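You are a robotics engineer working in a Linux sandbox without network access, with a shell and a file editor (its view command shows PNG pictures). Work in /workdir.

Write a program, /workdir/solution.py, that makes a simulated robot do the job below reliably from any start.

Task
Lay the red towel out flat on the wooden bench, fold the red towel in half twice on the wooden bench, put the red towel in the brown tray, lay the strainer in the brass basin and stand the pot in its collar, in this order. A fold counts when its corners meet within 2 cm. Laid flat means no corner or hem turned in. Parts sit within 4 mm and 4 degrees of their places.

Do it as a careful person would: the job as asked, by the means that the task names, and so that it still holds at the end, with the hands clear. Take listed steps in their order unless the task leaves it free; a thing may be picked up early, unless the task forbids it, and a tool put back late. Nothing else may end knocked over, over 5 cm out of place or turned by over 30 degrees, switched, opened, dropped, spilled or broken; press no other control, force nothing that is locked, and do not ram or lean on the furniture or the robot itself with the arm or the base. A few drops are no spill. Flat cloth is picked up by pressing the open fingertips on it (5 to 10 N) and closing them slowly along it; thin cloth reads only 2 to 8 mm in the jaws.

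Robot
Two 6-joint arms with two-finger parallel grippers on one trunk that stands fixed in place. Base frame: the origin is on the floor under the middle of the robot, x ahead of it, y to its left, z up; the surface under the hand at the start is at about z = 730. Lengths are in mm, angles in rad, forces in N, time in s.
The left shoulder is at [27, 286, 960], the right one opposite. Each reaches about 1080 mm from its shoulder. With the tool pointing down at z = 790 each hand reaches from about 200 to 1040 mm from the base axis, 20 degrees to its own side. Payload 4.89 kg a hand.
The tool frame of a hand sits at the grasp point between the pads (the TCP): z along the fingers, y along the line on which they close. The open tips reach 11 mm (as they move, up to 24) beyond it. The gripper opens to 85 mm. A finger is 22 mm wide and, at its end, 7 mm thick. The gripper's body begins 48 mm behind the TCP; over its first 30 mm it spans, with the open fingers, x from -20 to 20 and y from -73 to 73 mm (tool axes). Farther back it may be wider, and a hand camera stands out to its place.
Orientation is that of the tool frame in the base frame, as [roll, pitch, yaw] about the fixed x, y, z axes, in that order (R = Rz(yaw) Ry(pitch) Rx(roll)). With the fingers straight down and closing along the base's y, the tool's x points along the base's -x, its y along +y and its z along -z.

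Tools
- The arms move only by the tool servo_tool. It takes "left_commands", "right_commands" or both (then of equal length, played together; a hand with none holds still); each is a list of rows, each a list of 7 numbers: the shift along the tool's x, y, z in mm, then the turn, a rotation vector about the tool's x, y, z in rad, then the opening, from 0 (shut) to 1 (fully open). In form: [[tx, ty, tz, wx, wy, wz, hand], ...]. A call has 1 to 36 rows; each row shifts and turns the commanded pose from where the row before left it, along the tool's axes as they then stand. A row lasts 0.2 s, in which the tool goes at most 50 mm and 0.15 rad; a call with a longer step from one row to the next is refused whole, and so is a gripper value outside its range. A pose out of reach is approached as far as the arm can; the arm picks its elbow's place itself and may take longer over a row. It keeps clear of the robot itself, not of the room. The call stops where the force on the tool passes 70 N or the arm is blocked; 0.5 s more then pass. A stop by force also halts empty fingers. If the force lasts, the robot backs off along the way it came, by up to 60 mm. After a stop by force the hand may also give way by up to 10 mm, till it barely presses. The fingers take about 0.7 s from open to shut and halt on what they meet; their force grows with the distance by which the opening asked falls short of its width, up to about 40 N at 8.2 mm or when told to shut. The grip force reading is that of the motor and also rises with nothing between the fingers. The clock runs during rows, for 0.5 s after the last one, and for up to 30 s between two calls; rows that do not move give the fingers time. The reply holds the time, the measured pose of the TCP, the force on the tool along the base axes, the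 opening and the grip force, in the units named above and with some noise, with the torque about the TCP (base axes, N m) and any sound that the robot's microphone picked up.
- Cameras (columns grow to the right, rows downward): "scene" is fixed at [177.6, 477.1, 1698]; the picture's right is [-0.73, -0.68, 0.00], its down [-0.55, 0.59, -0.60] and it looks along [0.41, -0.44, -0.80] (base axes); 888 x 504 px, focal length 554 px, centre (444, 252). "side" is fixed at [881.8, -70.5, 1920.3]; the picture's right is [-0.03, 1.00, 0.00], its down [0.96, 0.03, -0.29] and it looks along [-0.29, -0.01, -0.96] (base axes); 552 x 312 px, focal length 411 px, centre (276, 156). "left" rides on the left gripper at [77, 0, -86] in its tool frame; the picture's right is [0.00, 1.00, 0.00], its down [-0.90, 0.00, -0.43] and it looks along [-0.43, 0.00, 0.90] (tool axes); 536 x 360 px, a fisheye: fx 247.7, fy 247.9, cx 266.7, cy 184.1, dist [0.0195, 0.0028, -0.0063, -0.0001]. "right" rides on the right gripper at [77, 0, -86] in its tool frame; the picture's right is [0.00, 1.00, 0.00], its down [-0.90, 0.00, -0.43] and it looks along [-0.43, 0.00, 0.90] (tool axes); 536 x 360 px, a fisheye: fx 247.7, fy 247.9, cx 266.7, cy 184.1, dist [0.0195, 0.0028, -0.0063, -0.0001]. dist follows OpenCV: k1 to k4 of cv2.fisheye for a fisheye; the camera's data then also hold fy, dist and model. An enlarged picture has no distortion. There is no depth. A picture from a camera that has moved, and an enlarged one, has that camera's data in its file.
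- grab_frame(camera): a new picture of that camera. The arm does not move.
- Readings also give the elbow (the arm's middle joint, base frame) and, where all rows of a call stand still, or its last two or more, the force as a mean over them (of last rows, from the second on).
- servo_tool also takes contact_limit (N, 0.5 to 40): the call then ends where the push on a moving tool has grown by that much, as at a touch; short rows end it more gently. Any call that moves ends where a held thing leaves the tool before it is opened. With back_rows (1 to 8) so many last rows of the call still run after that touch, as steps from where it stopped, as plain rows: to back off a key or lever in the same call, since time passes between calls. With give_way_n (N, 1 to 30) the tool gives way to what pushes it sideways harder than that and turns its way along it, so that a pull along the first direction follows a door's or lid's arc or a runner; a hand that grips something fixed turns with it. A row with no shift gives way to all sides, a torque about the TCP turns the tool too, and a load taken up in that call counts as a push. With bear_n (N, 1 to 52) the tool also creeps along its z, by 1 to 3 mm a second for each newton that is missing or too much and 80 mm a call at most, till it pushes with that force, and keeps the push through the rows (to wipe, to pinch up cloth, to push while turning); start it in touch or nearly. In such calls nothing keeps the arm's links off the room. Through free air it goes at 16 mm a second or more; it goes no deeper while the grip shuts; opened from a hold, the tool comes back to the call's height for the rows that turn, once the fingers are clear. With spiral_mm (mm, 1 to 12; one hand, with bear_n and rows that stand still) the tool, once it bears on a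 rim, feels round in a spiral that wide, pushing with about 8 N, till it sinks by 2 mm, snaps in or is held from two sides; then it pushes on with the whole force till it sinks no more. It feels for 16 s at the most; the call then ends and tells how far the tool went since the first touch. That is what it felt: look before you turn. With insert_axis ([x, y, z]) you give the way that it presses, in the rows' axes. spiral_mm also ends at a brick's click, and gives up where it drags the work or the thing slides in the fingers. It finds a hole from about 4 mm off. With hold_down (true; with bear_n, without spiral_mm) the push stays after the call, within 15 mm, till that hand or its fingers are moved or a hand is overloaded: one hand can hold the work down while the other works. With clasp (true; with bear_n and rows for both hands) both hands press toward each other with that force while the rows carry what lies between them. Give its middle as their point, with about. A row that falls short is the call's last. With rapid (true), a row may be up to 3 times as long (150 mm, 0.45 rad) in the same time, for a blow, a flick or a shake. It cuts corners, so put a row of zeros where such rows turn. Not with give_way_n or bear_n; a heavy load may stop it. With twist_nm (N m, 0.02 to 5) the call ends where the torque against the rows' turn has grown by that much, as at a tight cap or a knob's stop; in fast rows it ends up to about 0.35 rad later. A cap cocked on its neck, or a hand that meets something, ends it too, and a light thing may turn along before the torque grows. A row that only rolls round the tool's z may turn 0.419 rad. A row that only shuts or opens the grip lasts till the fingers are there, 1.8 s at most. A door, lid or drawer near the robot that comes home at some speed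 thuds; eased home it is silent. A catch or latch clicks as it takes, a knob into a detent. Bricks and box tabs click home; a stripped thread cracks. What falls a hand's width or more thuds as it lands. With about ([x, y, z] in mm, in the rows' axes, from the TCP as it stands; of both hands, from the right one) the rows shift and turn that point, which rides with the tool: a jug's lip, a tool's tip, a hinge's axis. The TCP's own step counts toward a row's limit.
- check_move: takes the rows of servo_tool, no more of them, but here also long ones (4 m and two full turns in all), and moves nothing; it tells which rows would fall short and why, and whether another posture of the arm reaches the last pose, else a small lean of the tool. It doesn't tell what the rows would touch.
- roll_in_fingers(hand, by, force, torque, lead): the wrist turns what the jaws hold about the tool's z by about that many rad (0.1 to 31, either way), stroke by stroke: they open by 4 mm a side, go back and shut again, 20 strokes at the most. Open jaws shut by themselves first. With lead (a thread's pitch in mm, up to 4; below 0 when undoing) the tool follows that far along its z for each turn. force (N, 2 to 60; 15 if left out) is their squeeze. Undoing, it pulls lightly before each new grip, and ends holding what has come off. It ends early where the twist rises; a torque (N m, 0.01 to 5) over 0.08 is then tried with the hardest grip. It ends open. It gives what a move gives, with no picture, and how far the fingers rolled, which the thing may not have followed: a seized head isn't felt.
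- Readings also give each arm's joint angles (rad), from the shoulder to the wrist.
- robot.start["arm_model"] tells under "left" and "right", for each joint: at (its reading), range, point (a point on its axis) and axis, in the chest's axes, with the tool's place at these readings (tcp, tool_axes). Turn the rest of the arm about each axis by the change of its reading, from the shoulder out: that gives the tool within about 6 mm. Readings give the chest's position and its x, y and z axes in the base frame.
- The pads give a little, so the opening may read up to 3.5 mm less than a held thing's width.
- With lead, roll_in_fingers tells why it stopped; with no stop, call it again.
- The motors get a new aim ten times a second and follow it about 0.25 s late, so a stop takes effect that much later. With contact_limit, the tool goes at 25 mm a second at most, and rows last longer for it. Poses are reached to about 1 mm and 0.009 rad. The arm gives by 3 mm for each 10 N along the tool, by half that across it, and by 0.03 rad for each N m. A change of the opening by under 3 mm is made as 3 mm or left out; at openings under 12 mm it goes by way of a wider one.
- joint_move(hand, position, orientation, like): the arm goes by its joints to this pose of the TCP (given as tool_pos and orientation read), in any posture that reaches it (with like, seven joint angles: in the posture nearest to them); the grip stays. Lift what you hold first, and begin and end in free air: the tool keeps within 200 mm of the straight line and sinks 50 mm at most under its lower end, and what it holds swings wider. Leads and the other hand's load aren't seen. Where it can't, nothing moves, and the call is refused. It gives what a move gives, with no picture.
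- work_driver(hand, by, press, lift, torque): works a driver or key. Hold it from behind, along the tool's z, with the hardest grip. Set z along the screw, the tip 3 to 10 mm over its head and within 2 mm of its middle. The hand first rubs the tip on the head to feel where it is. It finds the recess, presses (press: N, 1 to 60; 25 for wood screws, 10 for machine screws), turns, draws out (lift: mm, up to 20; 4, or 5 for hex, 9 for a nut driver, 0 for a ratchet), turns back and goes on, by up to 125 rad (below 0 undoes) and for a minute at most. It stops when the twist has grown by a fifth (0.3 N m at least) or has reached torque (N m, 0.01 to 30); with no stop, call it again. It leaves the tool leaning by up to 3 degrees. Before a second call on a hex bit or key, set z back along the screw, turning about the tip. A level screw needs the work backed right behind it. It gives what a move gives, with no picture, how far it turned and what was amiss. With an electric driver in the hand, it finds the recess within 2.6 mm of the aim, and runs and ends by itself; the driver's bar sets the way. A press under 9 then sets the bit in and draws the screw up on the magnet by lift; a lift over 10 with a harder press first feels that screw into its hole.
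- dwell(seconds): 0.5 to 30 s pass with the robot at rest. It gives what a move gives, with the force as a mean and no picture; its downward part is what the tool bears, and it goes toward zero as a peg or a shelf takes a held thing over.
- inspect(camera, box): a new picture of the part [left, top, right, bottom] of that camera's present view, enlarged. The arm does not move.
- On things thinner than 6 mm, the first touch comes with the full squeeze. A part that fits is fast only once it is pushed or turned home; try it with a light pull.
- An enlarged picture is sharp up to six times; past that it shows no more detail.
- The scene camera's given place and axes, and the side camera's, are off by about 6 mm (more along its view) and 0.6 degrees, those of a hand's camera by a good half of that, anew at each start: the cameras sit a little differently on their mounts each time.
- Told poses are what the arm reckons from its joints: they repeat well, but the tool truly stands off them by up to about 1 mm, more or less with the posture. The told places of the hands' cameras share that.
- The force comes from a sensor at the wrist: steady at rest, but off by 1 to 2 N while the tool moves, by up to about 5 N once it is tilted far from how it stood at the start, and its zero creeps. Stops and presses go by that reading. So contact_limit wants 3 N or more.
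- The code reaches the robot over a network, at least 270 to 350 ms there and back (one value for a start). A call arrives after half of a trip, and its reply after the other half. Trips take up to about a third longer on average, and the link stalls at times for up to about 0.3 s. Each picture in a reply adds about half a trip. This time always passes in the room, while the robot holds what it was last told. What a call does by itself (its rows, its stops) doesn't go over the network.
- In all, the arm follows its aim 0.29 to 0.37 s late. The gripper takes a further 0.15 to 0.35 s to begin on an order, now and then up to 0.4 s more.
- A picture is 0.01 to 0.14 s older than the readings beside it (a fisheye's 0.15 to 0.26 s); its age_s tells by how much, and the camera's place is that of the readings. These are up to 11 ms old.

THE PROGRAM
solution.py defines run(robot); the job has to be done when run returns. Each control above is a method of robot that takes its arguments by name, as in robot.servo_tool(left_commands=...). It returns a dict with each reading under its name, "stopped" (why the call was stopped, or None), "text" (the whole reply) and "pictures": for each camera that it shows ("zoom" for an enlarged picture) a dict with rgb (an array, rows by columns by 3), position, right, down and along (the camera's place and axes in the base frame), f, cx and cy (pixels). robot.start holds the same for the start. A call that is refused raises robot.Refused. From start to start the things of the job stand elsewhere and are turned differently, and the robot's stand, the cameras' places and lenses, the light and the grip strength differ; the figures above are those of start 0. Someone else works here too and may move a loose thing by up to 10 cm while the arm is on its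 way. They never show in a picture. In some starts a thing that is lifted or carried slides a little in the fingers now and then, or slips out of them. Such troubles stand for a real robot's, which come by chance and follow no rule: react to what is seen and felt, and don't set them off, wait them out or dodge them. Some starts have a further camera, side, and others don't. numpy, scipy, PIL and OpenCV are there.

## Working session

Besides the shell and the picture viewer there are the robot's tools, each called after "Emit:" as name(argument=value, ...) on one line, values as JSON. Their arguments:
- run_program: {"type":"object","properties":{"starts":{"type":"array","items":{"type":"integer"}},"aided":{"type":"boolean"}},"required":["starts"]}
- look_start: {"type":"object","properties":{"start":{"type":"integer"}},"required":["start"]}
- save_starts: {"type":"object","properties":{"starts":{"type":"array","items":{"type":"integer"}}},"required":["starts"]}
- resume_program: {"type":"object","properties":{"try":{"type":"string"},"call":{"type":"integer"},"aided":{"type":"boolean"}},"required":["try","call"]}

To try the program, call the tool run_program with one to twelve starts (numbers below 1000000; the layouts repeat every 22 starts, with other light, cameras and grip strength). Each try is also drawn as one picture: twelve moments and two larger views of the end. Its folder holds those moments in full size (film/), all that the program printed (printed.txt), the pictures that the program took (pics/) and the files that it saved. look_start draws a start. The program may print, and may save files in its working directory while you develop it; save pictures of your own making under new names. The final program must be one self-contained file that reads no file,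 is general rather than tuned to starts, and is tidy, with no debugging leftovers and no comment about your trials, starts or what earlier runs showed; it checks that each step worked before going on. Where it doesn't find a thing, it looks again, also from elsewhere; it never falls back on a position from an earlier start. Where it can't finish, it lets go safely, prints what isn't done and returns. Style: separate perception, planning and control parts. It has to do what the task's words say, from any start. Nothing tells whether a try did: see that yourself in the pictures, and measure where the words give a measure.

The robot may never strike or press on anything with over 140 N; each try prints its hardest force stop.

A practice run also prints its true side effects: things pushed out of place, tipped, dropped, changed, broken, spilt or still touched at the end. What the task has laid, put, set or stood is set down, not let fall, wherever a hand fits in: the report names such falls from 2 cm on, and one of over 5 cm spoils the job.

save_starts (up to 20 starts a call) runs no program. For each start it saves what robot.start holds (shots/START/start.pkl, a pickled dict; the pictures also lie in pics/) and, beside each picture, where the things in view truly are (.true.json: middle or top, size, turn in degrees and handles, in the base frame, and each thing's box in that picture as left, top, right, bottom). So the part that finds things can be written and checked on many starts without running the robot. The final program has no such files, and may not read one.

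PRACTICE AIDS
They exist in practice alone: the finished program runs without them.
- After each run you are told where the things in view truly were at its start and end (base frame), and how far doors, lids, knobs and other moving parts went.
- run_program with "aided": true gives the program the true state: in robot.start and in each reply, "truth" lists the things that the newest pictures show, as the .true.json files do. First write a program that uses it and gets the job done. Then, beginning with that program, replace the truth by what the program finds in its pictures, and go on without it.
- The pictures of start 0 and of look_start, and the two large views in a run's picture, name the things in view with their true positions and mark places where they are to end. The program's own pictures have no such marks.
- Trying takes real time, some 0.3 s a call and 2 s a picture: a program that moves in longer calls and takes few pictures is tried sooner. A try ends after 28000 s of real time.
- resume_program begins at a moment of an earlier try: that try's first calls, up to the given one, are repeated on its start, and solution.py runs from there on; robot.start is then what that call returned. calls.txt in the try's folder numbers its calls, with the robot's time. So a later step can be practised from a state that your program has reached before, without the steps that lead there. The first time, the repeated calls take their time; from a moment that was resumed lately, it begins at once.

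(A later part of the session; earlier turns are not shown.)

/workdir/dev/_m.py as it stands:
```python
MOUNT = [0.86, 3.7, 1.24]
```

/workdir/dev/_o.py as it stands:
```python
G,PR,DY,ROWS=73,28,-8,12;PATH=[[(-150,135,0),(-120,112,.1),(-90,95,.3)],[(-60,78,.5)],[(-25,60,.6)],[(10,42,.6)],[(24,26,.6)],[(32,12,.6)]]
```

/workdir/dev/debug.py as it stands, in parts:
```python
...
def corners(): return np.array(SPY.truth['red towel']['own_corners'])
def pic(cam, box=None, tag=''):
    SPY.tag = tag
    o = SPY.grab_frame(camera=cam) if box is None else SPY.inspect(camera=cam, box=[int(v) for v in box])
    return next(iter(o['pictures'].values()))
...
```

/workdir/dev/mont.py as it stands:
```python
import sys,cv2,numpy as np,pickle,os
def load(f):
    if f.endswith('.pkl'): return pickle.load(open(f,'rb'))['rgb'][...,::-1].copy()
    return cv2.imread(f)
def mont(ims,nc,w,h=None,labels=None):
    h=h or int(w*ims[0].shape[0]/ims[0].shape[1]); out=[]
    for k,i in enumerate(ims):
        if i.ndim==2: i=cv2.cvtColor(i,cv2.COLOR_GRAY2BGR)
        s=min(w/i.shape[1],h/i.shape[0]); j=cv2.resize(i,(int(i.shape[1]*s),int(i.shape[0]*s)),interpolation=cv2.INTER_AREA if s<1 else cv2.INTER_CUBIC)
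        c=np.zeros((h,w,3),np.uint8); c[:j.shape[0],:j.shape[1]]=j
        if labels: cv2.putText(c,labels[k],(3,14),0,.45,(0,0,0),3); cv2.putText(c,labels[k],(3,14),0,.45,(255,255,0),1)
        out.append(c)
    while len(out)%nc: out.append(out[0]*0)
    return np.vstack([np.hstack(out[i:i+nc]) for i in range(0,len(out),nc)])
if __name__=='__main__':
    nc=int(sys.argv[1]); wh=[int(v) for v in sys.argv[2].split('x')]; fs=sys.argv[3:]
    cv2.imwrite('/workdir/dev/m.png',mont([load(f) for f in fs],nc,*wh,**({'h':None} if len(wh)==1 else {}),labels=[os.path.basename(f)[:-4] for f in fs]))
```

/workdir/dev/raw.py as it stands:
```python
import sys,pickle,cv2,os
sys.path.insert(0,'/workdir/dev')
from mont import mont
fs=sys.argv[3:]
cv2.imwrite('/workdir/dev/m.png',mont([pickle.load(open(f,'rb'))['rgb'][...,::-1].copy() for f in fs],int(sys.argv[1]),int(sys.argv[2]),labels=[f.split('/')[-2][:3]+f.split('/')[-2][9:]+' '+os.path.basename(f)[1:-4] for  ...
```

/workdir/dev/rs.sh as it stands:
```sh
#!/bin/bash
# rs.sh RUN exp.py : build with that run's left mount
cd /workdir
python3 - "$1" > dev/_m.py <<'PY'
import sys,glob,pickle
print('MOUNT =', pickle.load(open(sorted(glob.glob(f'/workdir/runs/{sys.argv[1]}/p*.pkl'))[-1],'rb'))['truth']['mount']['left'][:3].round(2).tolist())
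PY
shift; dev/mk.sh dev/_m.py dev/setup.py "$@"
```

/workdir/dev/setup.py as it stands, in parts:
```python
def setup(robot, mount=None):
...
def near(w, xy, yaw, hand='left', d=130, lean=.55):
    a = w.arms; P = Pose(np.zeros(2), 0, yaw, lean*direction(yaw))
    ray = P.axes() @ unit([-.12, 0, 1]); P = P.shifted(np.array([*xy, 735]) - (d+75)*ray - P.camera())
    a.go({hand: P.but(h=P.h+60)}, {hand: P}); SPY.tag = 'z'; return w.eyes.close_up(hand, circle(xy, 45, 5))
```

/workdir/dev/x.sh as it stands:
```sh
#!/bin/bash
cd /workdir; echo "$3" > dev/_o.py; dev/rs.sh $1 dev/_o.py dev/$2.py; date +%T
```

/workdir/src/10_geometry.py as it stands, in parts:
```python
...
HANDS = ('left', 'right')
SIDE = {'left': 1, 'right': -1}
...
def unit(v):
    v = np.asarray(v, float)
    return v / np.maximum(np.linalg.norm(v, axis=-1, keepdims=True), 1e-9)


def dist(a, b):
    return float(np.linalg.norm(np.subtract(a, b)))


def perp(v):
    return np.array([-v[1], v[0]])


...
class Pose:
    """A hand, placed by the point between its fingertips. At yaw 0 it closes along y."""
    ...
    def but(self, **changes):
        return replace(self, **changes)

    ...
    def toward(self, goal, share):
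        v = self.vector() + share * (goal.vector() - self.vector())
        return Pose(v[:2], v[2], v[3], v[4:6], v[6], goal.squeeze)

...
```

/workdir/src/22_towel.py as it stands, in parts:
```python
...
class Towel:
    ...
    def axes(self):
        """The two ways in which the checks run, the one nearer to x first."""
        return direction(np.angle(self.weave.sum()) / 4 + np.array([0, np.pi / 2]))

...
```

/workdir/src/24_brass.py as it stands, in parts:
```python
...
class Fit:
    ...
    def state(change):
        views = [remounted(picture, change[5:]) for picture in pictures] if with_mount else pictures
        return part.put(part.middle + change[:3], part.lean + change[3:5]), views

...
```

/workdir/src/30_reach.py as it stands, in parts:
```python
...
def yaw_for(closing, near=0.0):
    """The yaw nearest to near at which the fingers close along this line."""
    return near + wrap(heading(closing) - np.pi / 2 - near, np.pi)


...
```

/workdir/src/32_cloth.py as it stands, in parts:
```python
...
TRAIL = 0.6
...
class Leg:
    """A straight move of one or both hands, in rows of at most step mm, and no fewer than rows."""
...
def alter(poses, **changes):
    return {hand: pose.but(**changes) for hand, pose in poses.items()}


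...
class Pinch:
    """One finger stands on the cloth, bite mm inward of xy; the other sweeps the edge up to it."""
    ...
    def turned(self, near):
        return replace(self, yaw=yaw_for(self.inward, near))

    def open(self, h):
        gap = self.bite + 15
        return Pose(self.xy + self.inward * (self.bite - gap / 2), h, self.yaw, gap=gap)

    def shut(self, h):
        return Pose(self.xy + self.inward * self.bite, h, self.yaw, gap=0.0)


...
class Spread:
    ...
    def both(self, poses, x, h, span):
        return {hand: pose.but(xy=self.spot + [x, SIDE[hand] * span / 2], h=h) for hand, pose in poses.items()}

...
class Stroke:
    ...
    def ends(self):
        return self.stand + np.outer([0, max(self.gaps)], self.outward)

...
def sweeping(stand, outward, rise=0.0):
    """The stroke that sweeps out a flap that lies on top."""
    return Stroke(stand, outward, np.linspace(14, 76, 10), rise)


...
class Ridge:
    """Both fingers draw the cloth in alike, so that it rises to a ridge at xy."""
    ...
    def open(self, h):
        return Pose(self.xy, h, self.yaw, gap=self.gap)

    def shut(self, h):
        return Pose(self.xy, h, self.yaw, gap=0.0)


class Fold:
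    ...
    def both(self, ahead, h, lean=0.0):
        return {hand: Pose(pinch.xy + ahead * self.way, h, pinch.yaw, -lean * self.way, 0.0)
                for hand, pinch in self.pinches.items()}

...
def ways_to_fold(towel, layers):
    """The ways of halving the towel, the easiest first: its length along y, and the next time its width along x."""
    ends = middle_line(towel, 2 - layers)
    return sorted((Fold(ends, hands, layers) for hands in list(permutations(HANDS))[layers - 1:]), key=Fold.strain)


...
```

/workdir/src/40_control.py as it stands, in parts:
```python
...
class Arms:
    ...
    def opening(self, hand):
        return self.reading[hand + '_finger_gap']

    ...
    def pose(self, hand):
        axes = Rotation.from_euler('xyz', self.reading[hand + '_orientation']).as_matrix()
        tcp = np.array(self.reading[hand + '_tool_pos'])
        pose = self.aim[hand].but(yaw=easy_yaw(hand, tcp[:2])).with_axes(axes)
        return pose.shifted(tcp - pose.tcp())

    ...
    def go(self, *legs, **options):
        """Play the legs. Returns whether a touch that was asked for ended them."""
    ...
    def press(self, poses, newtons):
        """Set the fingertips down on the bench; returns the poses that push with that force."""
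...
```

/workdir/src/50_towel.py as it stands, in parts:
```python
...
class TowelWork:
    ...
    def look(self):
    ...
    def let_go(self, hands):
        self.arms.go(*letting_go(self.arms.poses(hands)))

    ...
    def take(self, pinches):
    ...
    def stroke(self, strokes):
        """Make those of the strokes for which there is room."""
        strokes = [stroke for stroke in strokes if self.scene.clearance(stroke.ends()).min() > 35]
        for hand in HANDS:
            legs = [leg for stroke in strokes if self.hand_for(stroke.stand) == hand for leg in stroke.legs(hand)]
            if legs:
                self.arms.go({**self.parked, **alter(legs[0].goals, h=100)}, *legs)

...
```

View /workdir/dev/m.png

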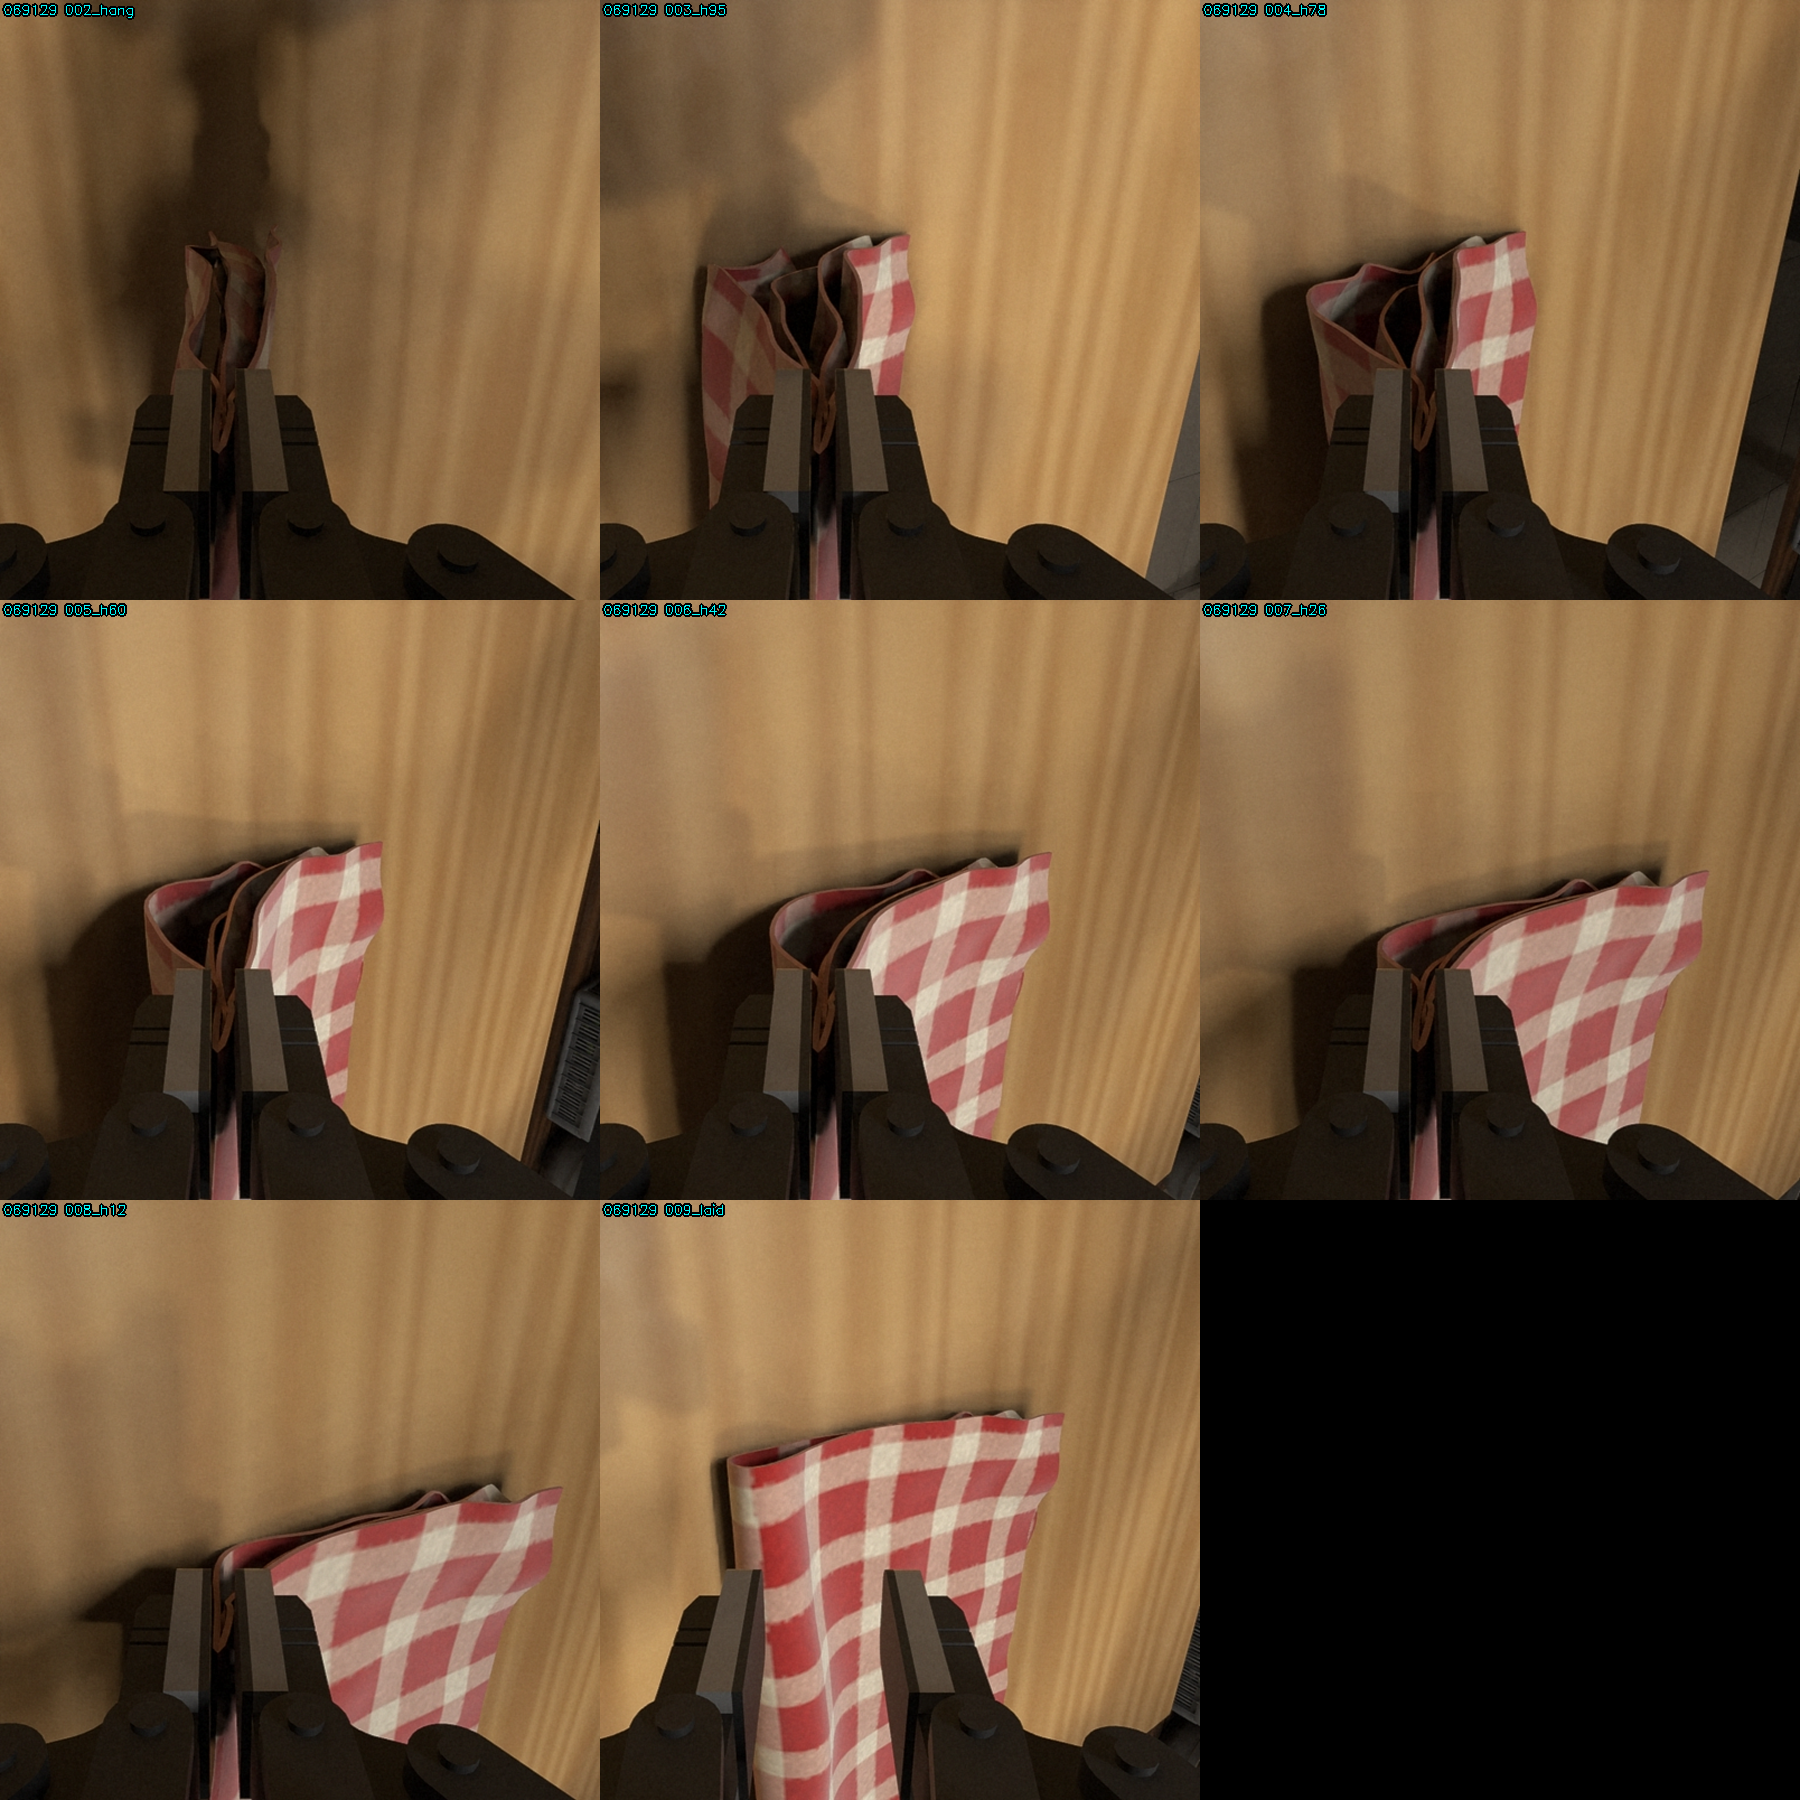

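```bash
cd /workdir && tail -4 runs/069_start129/calls.txt; cat > dev/e43.py <<'E'
def zoom(tag): pic('right', [167, 110, 367, 250], tag); print(tag, corners()[1, :2], *spread_(), SPY.truth['red towel']['top_z'], SPY.state['right_finger_gap'])
def spread_(): K = corners(); return [(K[:, i] - (K[1, i] if i < 2 else 730)).astype(int).tolist() for i in range(3)] + [round(max(dist(a[:n], b[:n]) for a, b in combinations(K, 2))) for n in (2, 3)]
def run(robot):
    w = setup(robot, MOUNT); a = w.arms; t = w.look(); C = t.corners(); out = unit(C[0, 0] - C[1, 1]); print(C[0, 0].round(), corners()[:, :2].mean(0))
    P = {'right': Pose(C[0, 0] - IN * out, 80, yaw_for(perp(out), 0.9), gap=G)}
    a.go({**w.parked, **P}); down = a.press(P, PR); zoom('down'); shut = alter(down, gap=SHUT)
    a.go(Leg(down), Leg(shut, rows=10), Leg(shut, rows=2), Leg(alter(shut, h=5))); zoom('shut')
    pulled = alter(shut, h=5, xy=P['right'].xy + 25 * out); a.go(Leg(pulled, step=6)); zoom('pulled')
    a.go(Leg(alter(pulled, gap=40), rows=4), alter(pulled, gap=40, h=50)); zoom('open')
    c = corners()[:, :2].mean(0); near(w, c, 0.9, 'right', lean=.9); w.look()
E
dev/x.sh 037_start129 e43 "G,PR,IN,SHUT=70,8,10,0"
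```

```text
150 511.5 s servo_tool
151 511.9 s inspect
152 514.0 s servo_tool
153 514.3 s inspect
09:57:56
```

Emit:
resume_program(try="069_start129", call=153, aided=true)

```text
start 129: the program ran to its end; ended at 557 s after 18 calls; force stops 0; side effects: none; picture: runs/070_start129/film.png
truly, at the start (base frame, mm): red towel middle [622.0, 61.0, 751.0], its own corners [[717.0, 0.0, 731.0], [591.0, 72.0, 732.0], [570.0, -6.0, 731.0], [693.0, 124.0, 731.0]], 21% lying open; wooden bench top [678.0, -370.0, 730.0], turned 90.0 degrees; towel tray top [391.0, -663.0, 735.0], turned -91.0 degrees; brass basin middle [657.0, -512.0, 755.0], turned 160.0 degrees; brass strainer middle [628.0, -723.0, 744.0], turned -90.0 degrees; brass water pot middle [787.0, -681.0, 783.0], turned 135.0 degrees; brown tray middle [391.0, -663.0, 741.0], turned -91.0 degrees; reed mat middle [678.0, -635.0, 732.0], turned -90.0 degrees
truly, at the end (base frame, mm): red towel middle [539.0, 21.0, 735.0], its own corners [[464.0, -89.0, 747.0], [471.0, -64.0, 740.0], [463.0, -48.0, 731.0], [493.0, -65.0, 731.0]], 28% lying open; wooden bench top [678.0, -370.0, 730.0], turned 90.0 degrees; towel tray top [391.0, -663.0, 735.0], turned -91.0 degrees; brass basin middle [657.0, -512.0, 755.0], turned 160.0 degrees; brass strainer middle [628.0, -723.0, 744.0], turned -90.0 degrees; brass water pot middle [787.0, -681.0, 783.0], turned 135.0 degrees; reed mat middle [678.0, -635.0, 732.0], turned -90.0 degrees; brown tray middle [391.0, -663.0, 741.0], turned -91.0 degrees
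[471. -67.] [481.25 -57.  ]
down [483. -51.] [-7, 0, -17, 14] [-13, 0, 4, -14] [15, 1, 1, 3] 36 36 761.0 69.9
shut [490. -41.] [-14, 0, -11, 7] [-19, 0, -3, -16] [22, 19, 8, 3] 24 28 764.0 1.5
pulled [475. -61.] [-14, 0, -10, 19] [-19, 0, 12, -1] [22, 19, 1, 2] 38 43 764.0 1.5
open [471. -64.] [-7, 0, -8, 22] [-25, 0, 16, -1] [17, 10, 1, 1] 41 44 757.0 40.5
```

```bash
cd /workdir && python3 dev/raw.py 4 450 $(ls runs/070_start129/p0*.pkl)
```

```text
(no output)
```

View /workdir/dev/m.png

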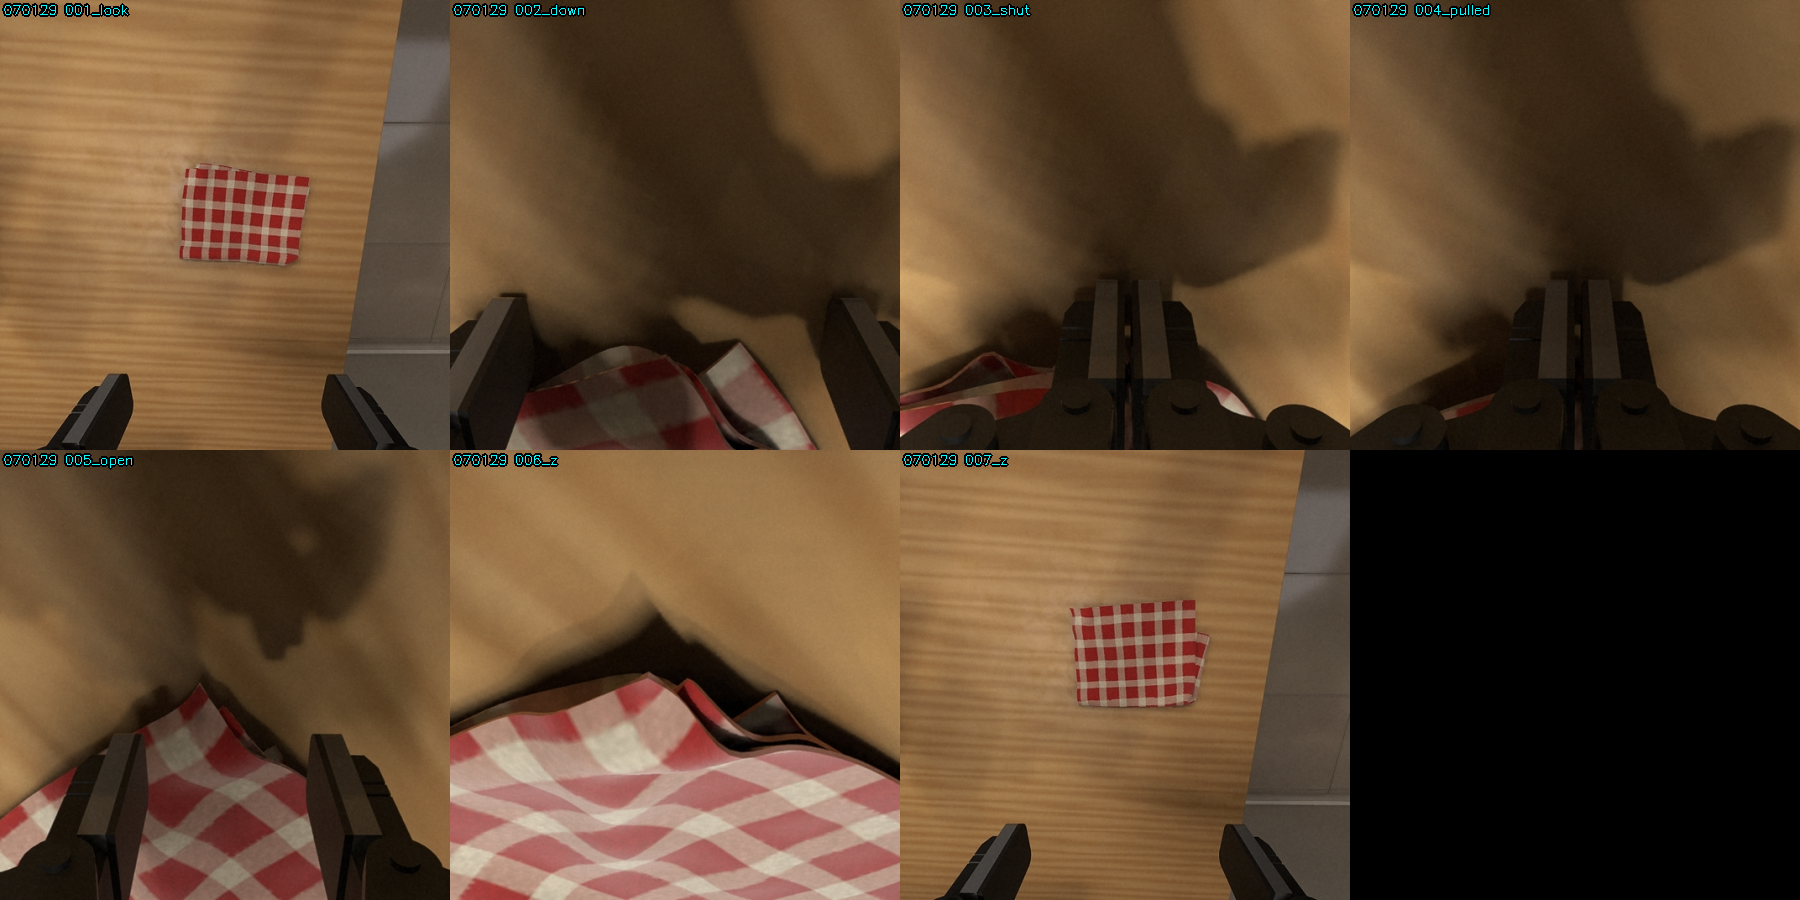

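```bash
cd /workdir && cat > dev/e44.py <<'E'
def zoom(tag): pic('right', [147, 110, 387, 280], tag); print(tag, corners()[1, :2], *spread_(), SPY.truth['red towel']['top_z'], SPY.state['right_wrist_force'][2])
def spread_(): K = corners(); return [(K[:, i] - (K[1, i] if i < 2 else 730)).astype(int).tolist() for i in range(3)] + [round(max(dist(a[:n], b[:n]) for a, b in combinations(K, 2))) for n in (2, 3)]
def run(robot):
    w = setup(robot, MOUNT); a = w.arms; t = w.look(); c = t.corners()[0, 0]; A = t.axes(); a.go(w.parked)
    for k, aside, depths in PUSH:
        way, side = A[k], A[1 - k]; yaw = yaw_for(way, 0.8)
        at = lambda d, h: {'right': Pose(c + aside * side + (d - 7) * way, h, yaw, gap=0.0)}
        a.go(at(-10, 60), at(-10, 12), Leg(at(-10, -0.5), step=6))
        for d in depths: a.go(Leg(at(d, -0.5), step=5)); zoom('p%d_%d' % (k, d))
        a.go(Leg(at(d - 12, 2), step=6), at(d - 14, 60)); zoom('back')
    c = corners()[:, :2].mean(0); near(w, c, 0.9, 'right', lean=.9); w.look()
E
dev/x.sh 037_start129 e44 "PUSH=[(0,32,(14,28)),(1,52,(12,22))]"
```

```text
10:02:11
```

Emit:
resume_program(try="069_start129", call=153, aided=true)

```text
start 129: the program ran to its end; ended at 558 s after 24 calls; force stops 0; side effects: none; picture: runs/071_start129/film.png
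truly, at the start (base frame, mm): red towel middle [622.0, 61.0, 751.0], its own corners [[717.0, 0.0, 731.0], [591.0, 72.0, 732.0], [570.0, -6.0, 731.0], [693.0, 124.0, 731.0]], 21% lying open; wooden bench top [678.0, -370.0, 730.0], turned 90.0 degrees; towel tray top [391.0, -663.0, 735.0], turned -91.0 degrees; brass basin middle [657.0, -512.0, 755.0], turned 160.0 degrees; brass strainer middle [628.0, -723.0, 744.0], turned -90.0 degrees; brass water pot middle [787.0, -681.0, 783.0], turned 135.0 degrees; brown tray middle [391.0, -663.0, 741.0], turned -91.0 degrees; reed mat middle [678.0, -635.0, 732.0], turned -90.0 degrees
truly, at the end (base frame, mm): red towel middle [560.0, 29.0, 736.0], its own corners [[496.0, -70.0, 746.0], [495.0, -53.0, 731.0], [487.0, -53.0, 731.0], [516.0, -62.0, 731.0]], 25% lying open; wooden bench top [678.0, -370.0, 730.0], turned 90.0 degrees; towel tray top [391.0, -663.0, 735.0], turned -91.0 degrees; brass basin middle [657.0, -512.0, 755.0], turned 160.0 degrees; brass strainer middle [628.0, -723.0, 744.0], turned -90.0 degrees; brass water pot middle [787.0, -681.0, 783.0], turned 135.0 degrees; reed mat middle [678.0, -635.0, 732.0], turned -90.0 degrees; brown tray middle [391.0, -663.0, 741.0], turned -91.0 degrees
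p0_14 [491. -54.] [0, 0, -2, 12] [-10, 0, 4, -12] [31, 3, 2, 5] 21 32 761.0 4.0
p0_28 [505. -53.] [1, 0, -2, 11] [-12, 0, 2, -13] [33, 3, 2, 5] 20 34 763.0 3.4
back [501. -55.] [-5, 0, -14, 14] [-14, 0, 1, -13] [19, 1, 2, 4] 31 31 760.0 -0.1
p1_12 [496. -51.] [4, 0, -8, 21] [-10, 0, 0, -6] [20, 3, 1, 1] 30 30 759.0 3.8
p1_22 [497. -42.] [3, 0, -7, 21] [-9, 0, 2, -5] [17, 4, 6, 1] 29 29 764.0 4.2
back [495. -53.] [1, 0, -8, 21] [-17, 0, 0, -9] [16, 1, 1, 1] 30 30 760.0 -0.1
```

```bash
cd /workdir && python3 dev/raw.py 4 450 $(ls runs/071_start129/p0*.pkl | tail -n +2)
```

```text
(no output)
```

View /workdir/dev/m.png

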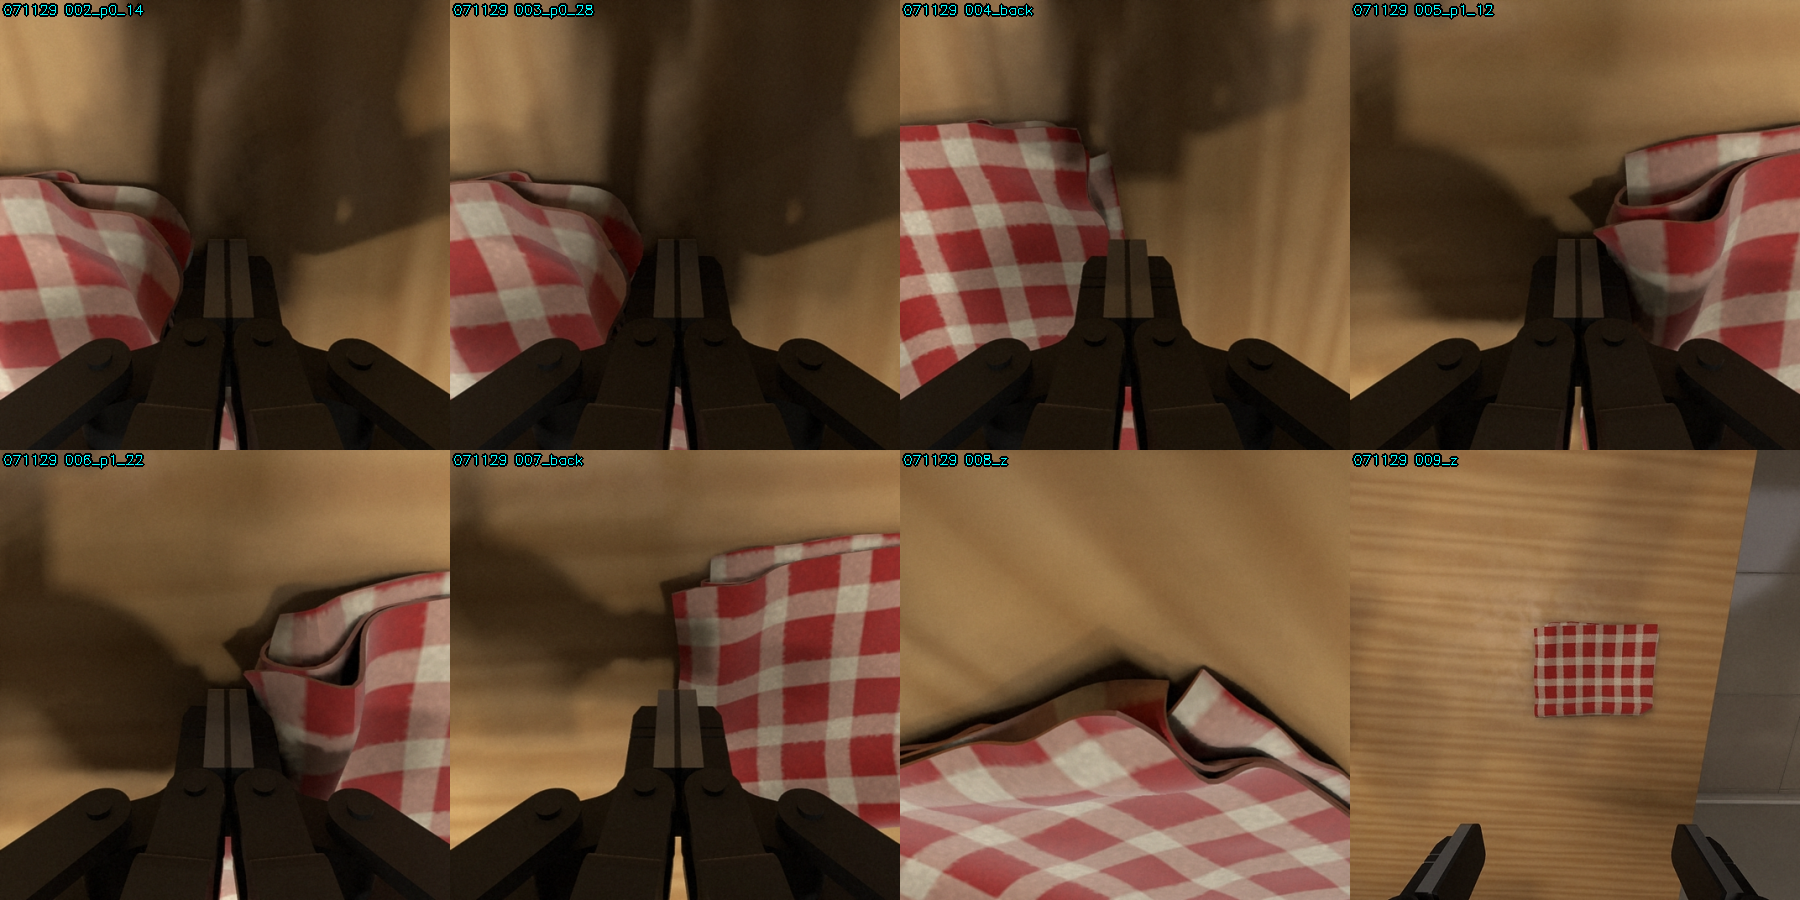

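```bash
cd /workdir && cat > dev/e42.py <<'E'
def zoom(tag): pic('right', [187, 110, 397, 250], tag)
def spread_(): K = corners(); return [(K[:, i] - (K[1, i] if i < 2 else 730)).astype(int).tolist() for i in range(3)] + [round(max(dist(a[:n], b[:n]) for a, b in combinations(K, 2))) for n in (2, 3)]
def run(robot):
    w = setup(robot, MOUNT); a = w.arms; t = w.look(); K0 = corners(); plan = ways_to_fold(t, 2)[0]
    along = unit(plan.pinches['left'].xy - plan.pinches['right'].xy)
    plan.pinches = {h: Ridge(p.xy + along * DY * (h == 'right') + DX * plan.way, p.yaw, G) for h, p in plan.pinches.items()}
    P = {h: p.open(110) for h, p in plan.pinches.items()}
    a.go(P); down = a.press(P, PR); shut = alter(down, gap=0.0, **({} if EASE is None else dict(h=EASE)))
    a.go(Leg(down, rows=2), Leg(alter(down, gap=20), rows=ROWS), Leg(shut, rows=3), Leg(shut, rows=2), Leg(alter(shut, h=6), step=5), Leg(plan.both(0, 150), step=20))
    zoom('hang'); print((a.pose('right').h + 730 - corners()[:, 2]).astype(int).tolist(), a.opening('right'))
    for part in PATH:
        a.go(*[Leg(plan.both(*p), step=16) for p in part]); zoom('h%d' % part[-1][1]); print(part[-1], corners()[1, 0], *spread_())
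    if PATH: w.let_go(HANDS); zoom('laid'); print('laid', corners()[1, 0], *spread_(), SPY.truth['red towel']['top_z'])
E
dev/x.sh 037_start129 e42 "G,PR,DY,DX,EASE,ROWS=84,28,-8,0,2,14;PATH=[[(-170,128,.9),(-150,114,.9),(-70,95,.9)],[(-20,70,.9),(20,40,.9),(45,20,.9)]]"
```

```text
10:05:09
```

Emit:
resume_program(try="055_start129", call=130, aided=true)

```text
start 129: the program ran to its end; ended at 502 s after 15 calls; force stops 0; side effects: none; picture: runs/072_start129/film.png
truly, at the start (base frame, mm): red towel middle [622.0, 61.0, 751.0], its own corners [[717.0, 0.0, 731.0], [591.0, 72.0, 732.0], [570.0, -6.0, 731.0], [693.0, 124.0, 731.0]], 21% lying open; wooden bench top [678.0, -370.0, 730.0], turned 90.0 degrees; towel tray top [391.0, -663.0, 735.0], turned -91.0 degrees; brass basin middle [657.0, -512.0, 755.0], turned 160.0 degrees; brass strainer middle [628.0, -723.0, 744.0], turned -90.0 degrees; brass water pot middle [787.0, -681.0, 783.0], turned 135.0 degrees; brown tray middle [391.0, -663.0, 741.0], turned -91.0 degrees; reed mat middle [678.0, -635.0, 732.0], turned -90.0 degrees
truly, at the end (base frame, mm): red towel middle [573.0, 22.0, 734.0], its own corners [[508.0, -81.0, 742.0], [502.0, -76.0, 731.0], [481.0, -46.0, 731.0], [501.0, -62.0, 731.0]], 28% lying open; wooden bench top [678.0, -370.0, 730.0], turned 90.0 degrees; towel tray top [391.0, -663.0, 735.0], turned -91.0 degrees; brass basin middle [657.0, -512.0, 755.0], turned 160.0 degrees; brass strainer middle [628.0, -723.0, 744.0], turned -90.0 degrees; brass water pot middle [787.0, -681.0, 783.0], turned 135.0 degrees
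[97, 103, 131, 113] 4.4
(-70, 95, 0.9) 462.0 [-17, 0, -42, -15] [-25, 0, 12, -4] [11, 1, 1, 1] 45 46
(45, 20, 0.9) 502.0 [6, 0, -21, -1] [-6, 0, 30, 14] [12, 1, 1, 1] 45 46
laid 502.0 [6, 0, -21, -1] [-5, 0, 30, 14] [12, 1, 1, 1] 44 46 749.0
```

```bash
cd /workdir && dev/x.sh 037_start129 e42 "G,PR,DY,DX,EASE,ROWS=84,28,-8,0,None,14;PATH=[[(-190,128,.6),(-175,118,.6),(-70,100,.6)],[(-10,75,.6),(30,45,.6),(55,14,.6)]]"
```

```text
10:07:27
```

Emit:
resume_program(try="055_start129", call=130, aided=true)

```text
start 129: the program ran to its end; ended at 505 s after 15 calls; force stops 0; side effects: none; picture: runs/073_start129/film.png
truly, at the start (base frame, mm): red towel middle [622.0, 61.0, 751.0], its own corners [[717.0, 0.0, 731.0], [591.0, 72.0, 732.0], [570.0, -6.0, 731.0], [693.0, 124.0, 731.0]], 21% lying open; wooden bench top [678.0, -370.0, 730.0], turned 90.0 degrees; towel tray top [391.0, -663.0, 735.0], turned -91.0 degrees; brass basin middle [657.0, -512.0, 755.0], turned 160.0 degrees; brass strainer middle [628.0, -723.0, 744.0], turned -90.0 degrees; brass water pot middle [787.0, -681.0, 783.0], turned 135.0 degrees; brown tray middle [391.0, -663.0, 741.0], turned -91.0 degrees; reed mat middle [678.0, -635.0, 732.0], turned -90.0 degrees
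truly, at the end (base frame, mm): red towel middle [581.0, 30.0, 734.0], its own corners [[508.0, -58.0, 751.0], [499.0, -57.0, 741.0], [504.0, -58.0, 740.0], [515.0, -64.0, 739.0]], 26% lying open; wooden bench top [678.0, -370.0, 730.0], turned 90.0 degrees; towel tray top [391.0, -663.0, 735.0], turned -91.0 degrees; brass basin middle [657.0, -512.0, 755.0], turned 160.0 degrees; brass strainer middle [628.0, -723.0, 744.0], turned -90.0 degrees; brass water pot middle [787.0, -681.0, 783.0], turned 135.0 degrees
[111, 118, 117, 111] 3.6
(-70, 100, 0.6) 432.0 [-1, 0, 7, 20] [1, 0, -1, -5] [11, 1, 1, 4] 22 23
(55, 14, 0.6) 499.0 [8, 0, 5, 16] [-2, 0, -2, -8] [21, 11, 11, 9] 18 18
laid 499.0 [9, 0, 5, 16] [-1, 0, -1, -7] [21, 11, 10, 9] 17 18 751.0
```

```bash
cd /workdir && python3 dev/raw.py 4 450 runs/07[23]_start129/p00[2345]*.pkl
```

```text
(no output)
```

View /workdir/dev/m.png

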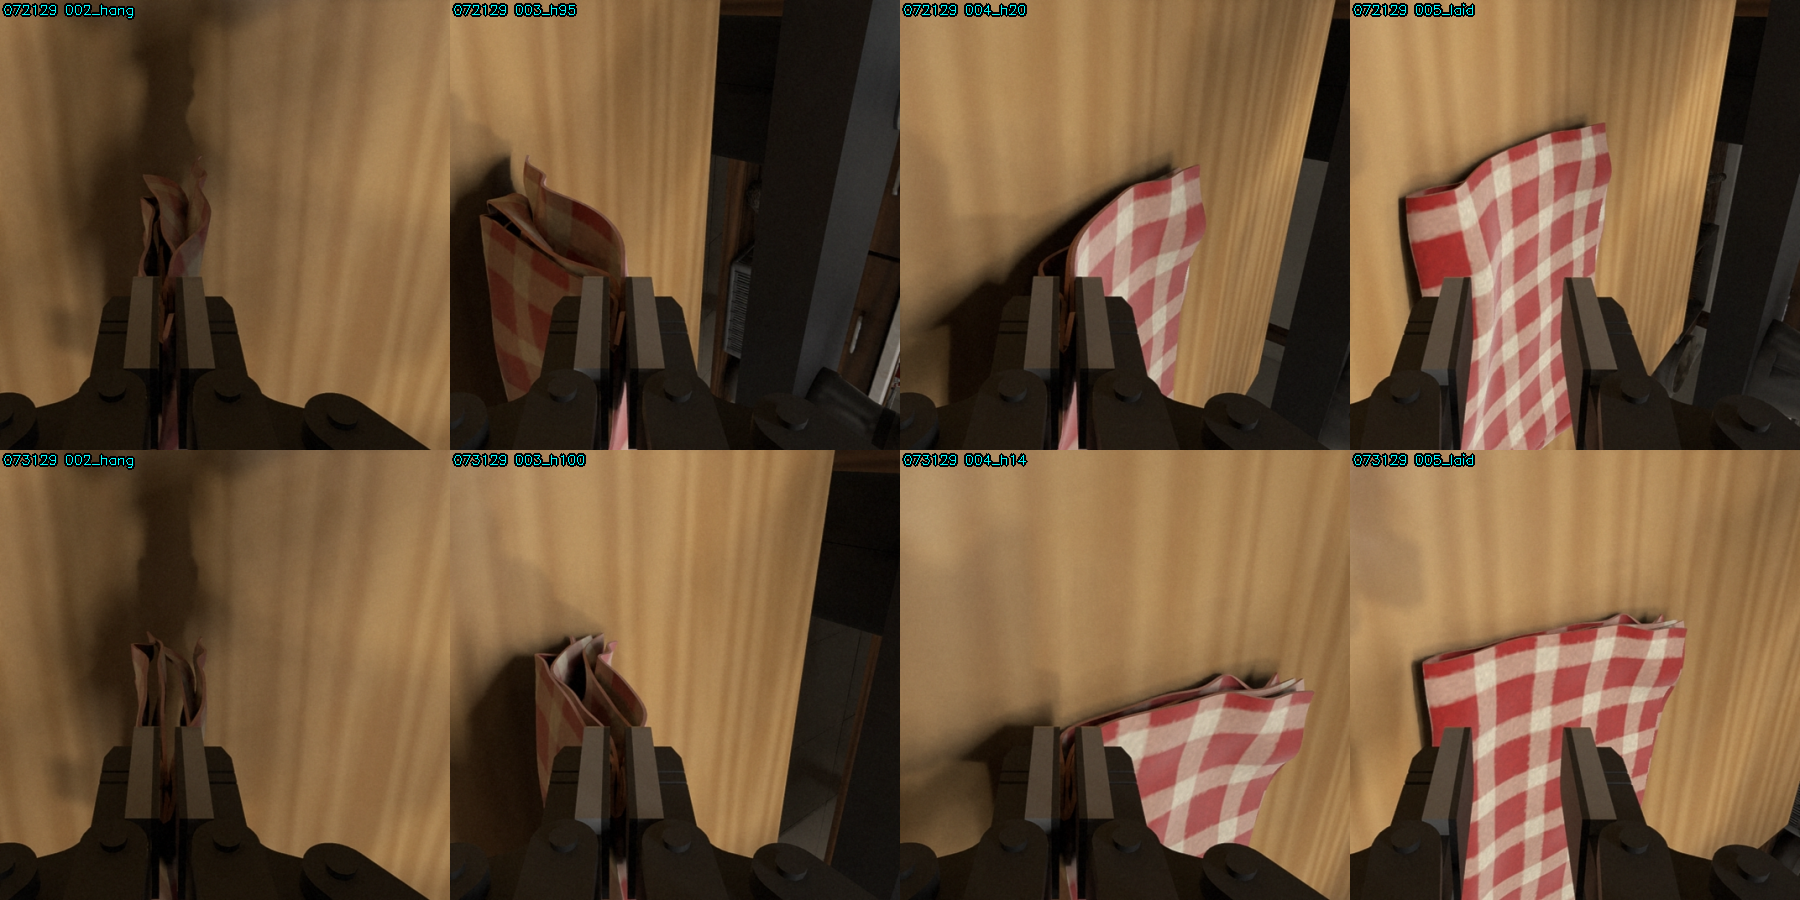

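```bash
cd /workdir && cat > dev/e45.py <<'E'
def spread_(): K = corners(); return [(K[:, i] - (K[2, i] if i < 2 else 730)).astype(int).tolist() for i in range(3)] + [round(max(dist(a[:n], b[:n]) for a, b in combinations(K, 2))) for n in (2, 3)]
def zoom(tag, box=(167, 110, 367, 250)): pic('right', box, tag); print(tag, corners()[2, :2], *spread_(), SPY.truth['red towel']['top_z'], SPY.state['right_finger_gap'])
class Carry:
    def __init__(self, corners, goals):
        self.pinches, self.ends, self.strokes = {}, {}, []
        way = self.way = unit((goals - corners).sum(0))
        for k, hand in enumerate(HANDS):
            hem = unit(corners[1 - k] - corners[k]); goal = goals[k] + 9 * hem; bite = BITE[k]
            pinch = self.pinches[hand] = Pinch(corners[k] + 9 * hem, way, bite).turned(-0.5 * SIDE[hand])
            self.ends[hand] = Pose(goal - pinch.bite * way, 15, pinch.yaw, -TRAIL * way, 0.0)
            self.strokes.append(sweeping(goal + 4 * hem - max(72, bite + 12) * way, way, 0.05))
    def poses(self, share):
        poses = {}
        for hand, pinch in self.pinches.items():
            start, end = pinch.shut(0), self.ends[hand]
            pose = start.toward(end, 0.3 - 0.3 * np.cos(np.pi * share) + 0.4 * share)
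            poses[hand] = pose.but(h=pose.h + 0.42 * dist(start.xy, end.xy) * np.sin(np.pi * share), lean=end.lean * max(0, 2 * share - 1))
        return poses
    def legs(self, count=12): return [Leg(self.poses((k + 1) / count)) for k in range(count)]
def run(robot):
    w = setup(robot, MOUNT); a = w.arms; t = w.look(); C = t.corners(); plan = Carry(C[0, ::-1], C[1, ::-1])
    w.take(plan.pinches); zoom('took'); L = plan.legs(); a.go(*L[:6]); zoom('mid'); a.go(*L[6:]); zoom('end'); w.let_go(HANDS); zoom('open')
    w.stroke(plan.strokes); a.go(w.parked); c = corners()[:, :2].mean(0); near(w, c, 1.7, 'right', lean=.9); w.look(); print('swept', *spread_(), SPY.truth['red towel']['top_z'])
E
dev/x.sh 037_start129 e45 "BITE=(70,70);PRESS=25"
```

```text
10:11:09
```

Emit:
resume_program(try="055_start129", call=130, aided=true)

```text
start 129: the program ran to its end; ended at 523 s after 22 calls; force stops 0; side effects: none; picture: runs/074_start129/film.png
truly, at the start (base frame, mm): red towel middle [622.0, 61.0, 751.0], its own corners [[717.0, 0.0, 731.0], [591.0, 72.0, 732.0], [570.0, -6.0, 731.0], [693.0, 124.0, 731.0]], 21% lying open; wooden bench top [678.0, -370.0, 730.0], turned 90.0 degrees; towel tray top [391.0, -663.0, 735.0], turned -91.0 degrees; brass basin middle [657.0, -512.0, 755.0], turned 160.0 degrees; brass strainer middle [628.0, -723.0, 744.0], turned -90.0 degrees; brass water pot middle [787.0, -681.0, 783.0], turned 135.0 degrees; brown tray middle [391.0, -663.0, 741.0], turned -91.0 degrees; reed mat middle [678.0, -635.0, 732.0], turned -90.0 degrees
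truly, at the end (base frame, mm): red towel middle [633.0, 17.0, 735.0], its own corners [[696.0, -79.0, 749.0], [681.0, -64.0, 752.0], [700.0, -79.0, 733.0], [693.0, -82.0, 740.0]], 26% lying open; wooden bench top [678.0, -370.0, 730.0], turned 90.0 degrees; towel tray top [391.0, -663.0, 735.0], turned -91.0 degrees; brass basin middle [657.0, -512.0, 755.0], turned 160.0 degrees; brass strainer middle [628.0, -723.0, 744.0], turned -90.0 degrees; brass water pot middle [787.0, -681.0, 783.0], turned 135.0 degrees; reed mat middle [678.0, -635.0, 732.0], turned -90.0 degrees; brown tray middle [391.0, -663.0, 741.0], turned -91.0 degrees
took [701. -77.] [-216, -216, 0, -7] [15, 22, 0, -5] [22, 4, 3, 7] 217 217 767.0 3.2
mid [701. -77.] [-142, -142, 0, -6] [9, 17, 0, -5] [89, 71, 3, 7] 143 166 834.0 3.2
end [701. -77.] [-55, -65, 0, -6] [4, 12, 0, -5] [32, 17, 3, 7] 66 68 782.0 3.2
open [701. -77.] [-7, -35, 0, -6] [5, 18, 0, -5] [26, 24, 3, 7] 39 45 776.0 23.6
swept [-4, -19, 0, -7] [0, 15, 0, -3] [19, 22, 3, 10] 24 31 759.0
```

```bash
cd /workdir && python3 dev/raw.py 3 520 runs/074_start129/p00[234567]*.pkl
```

```text
(no output)
```

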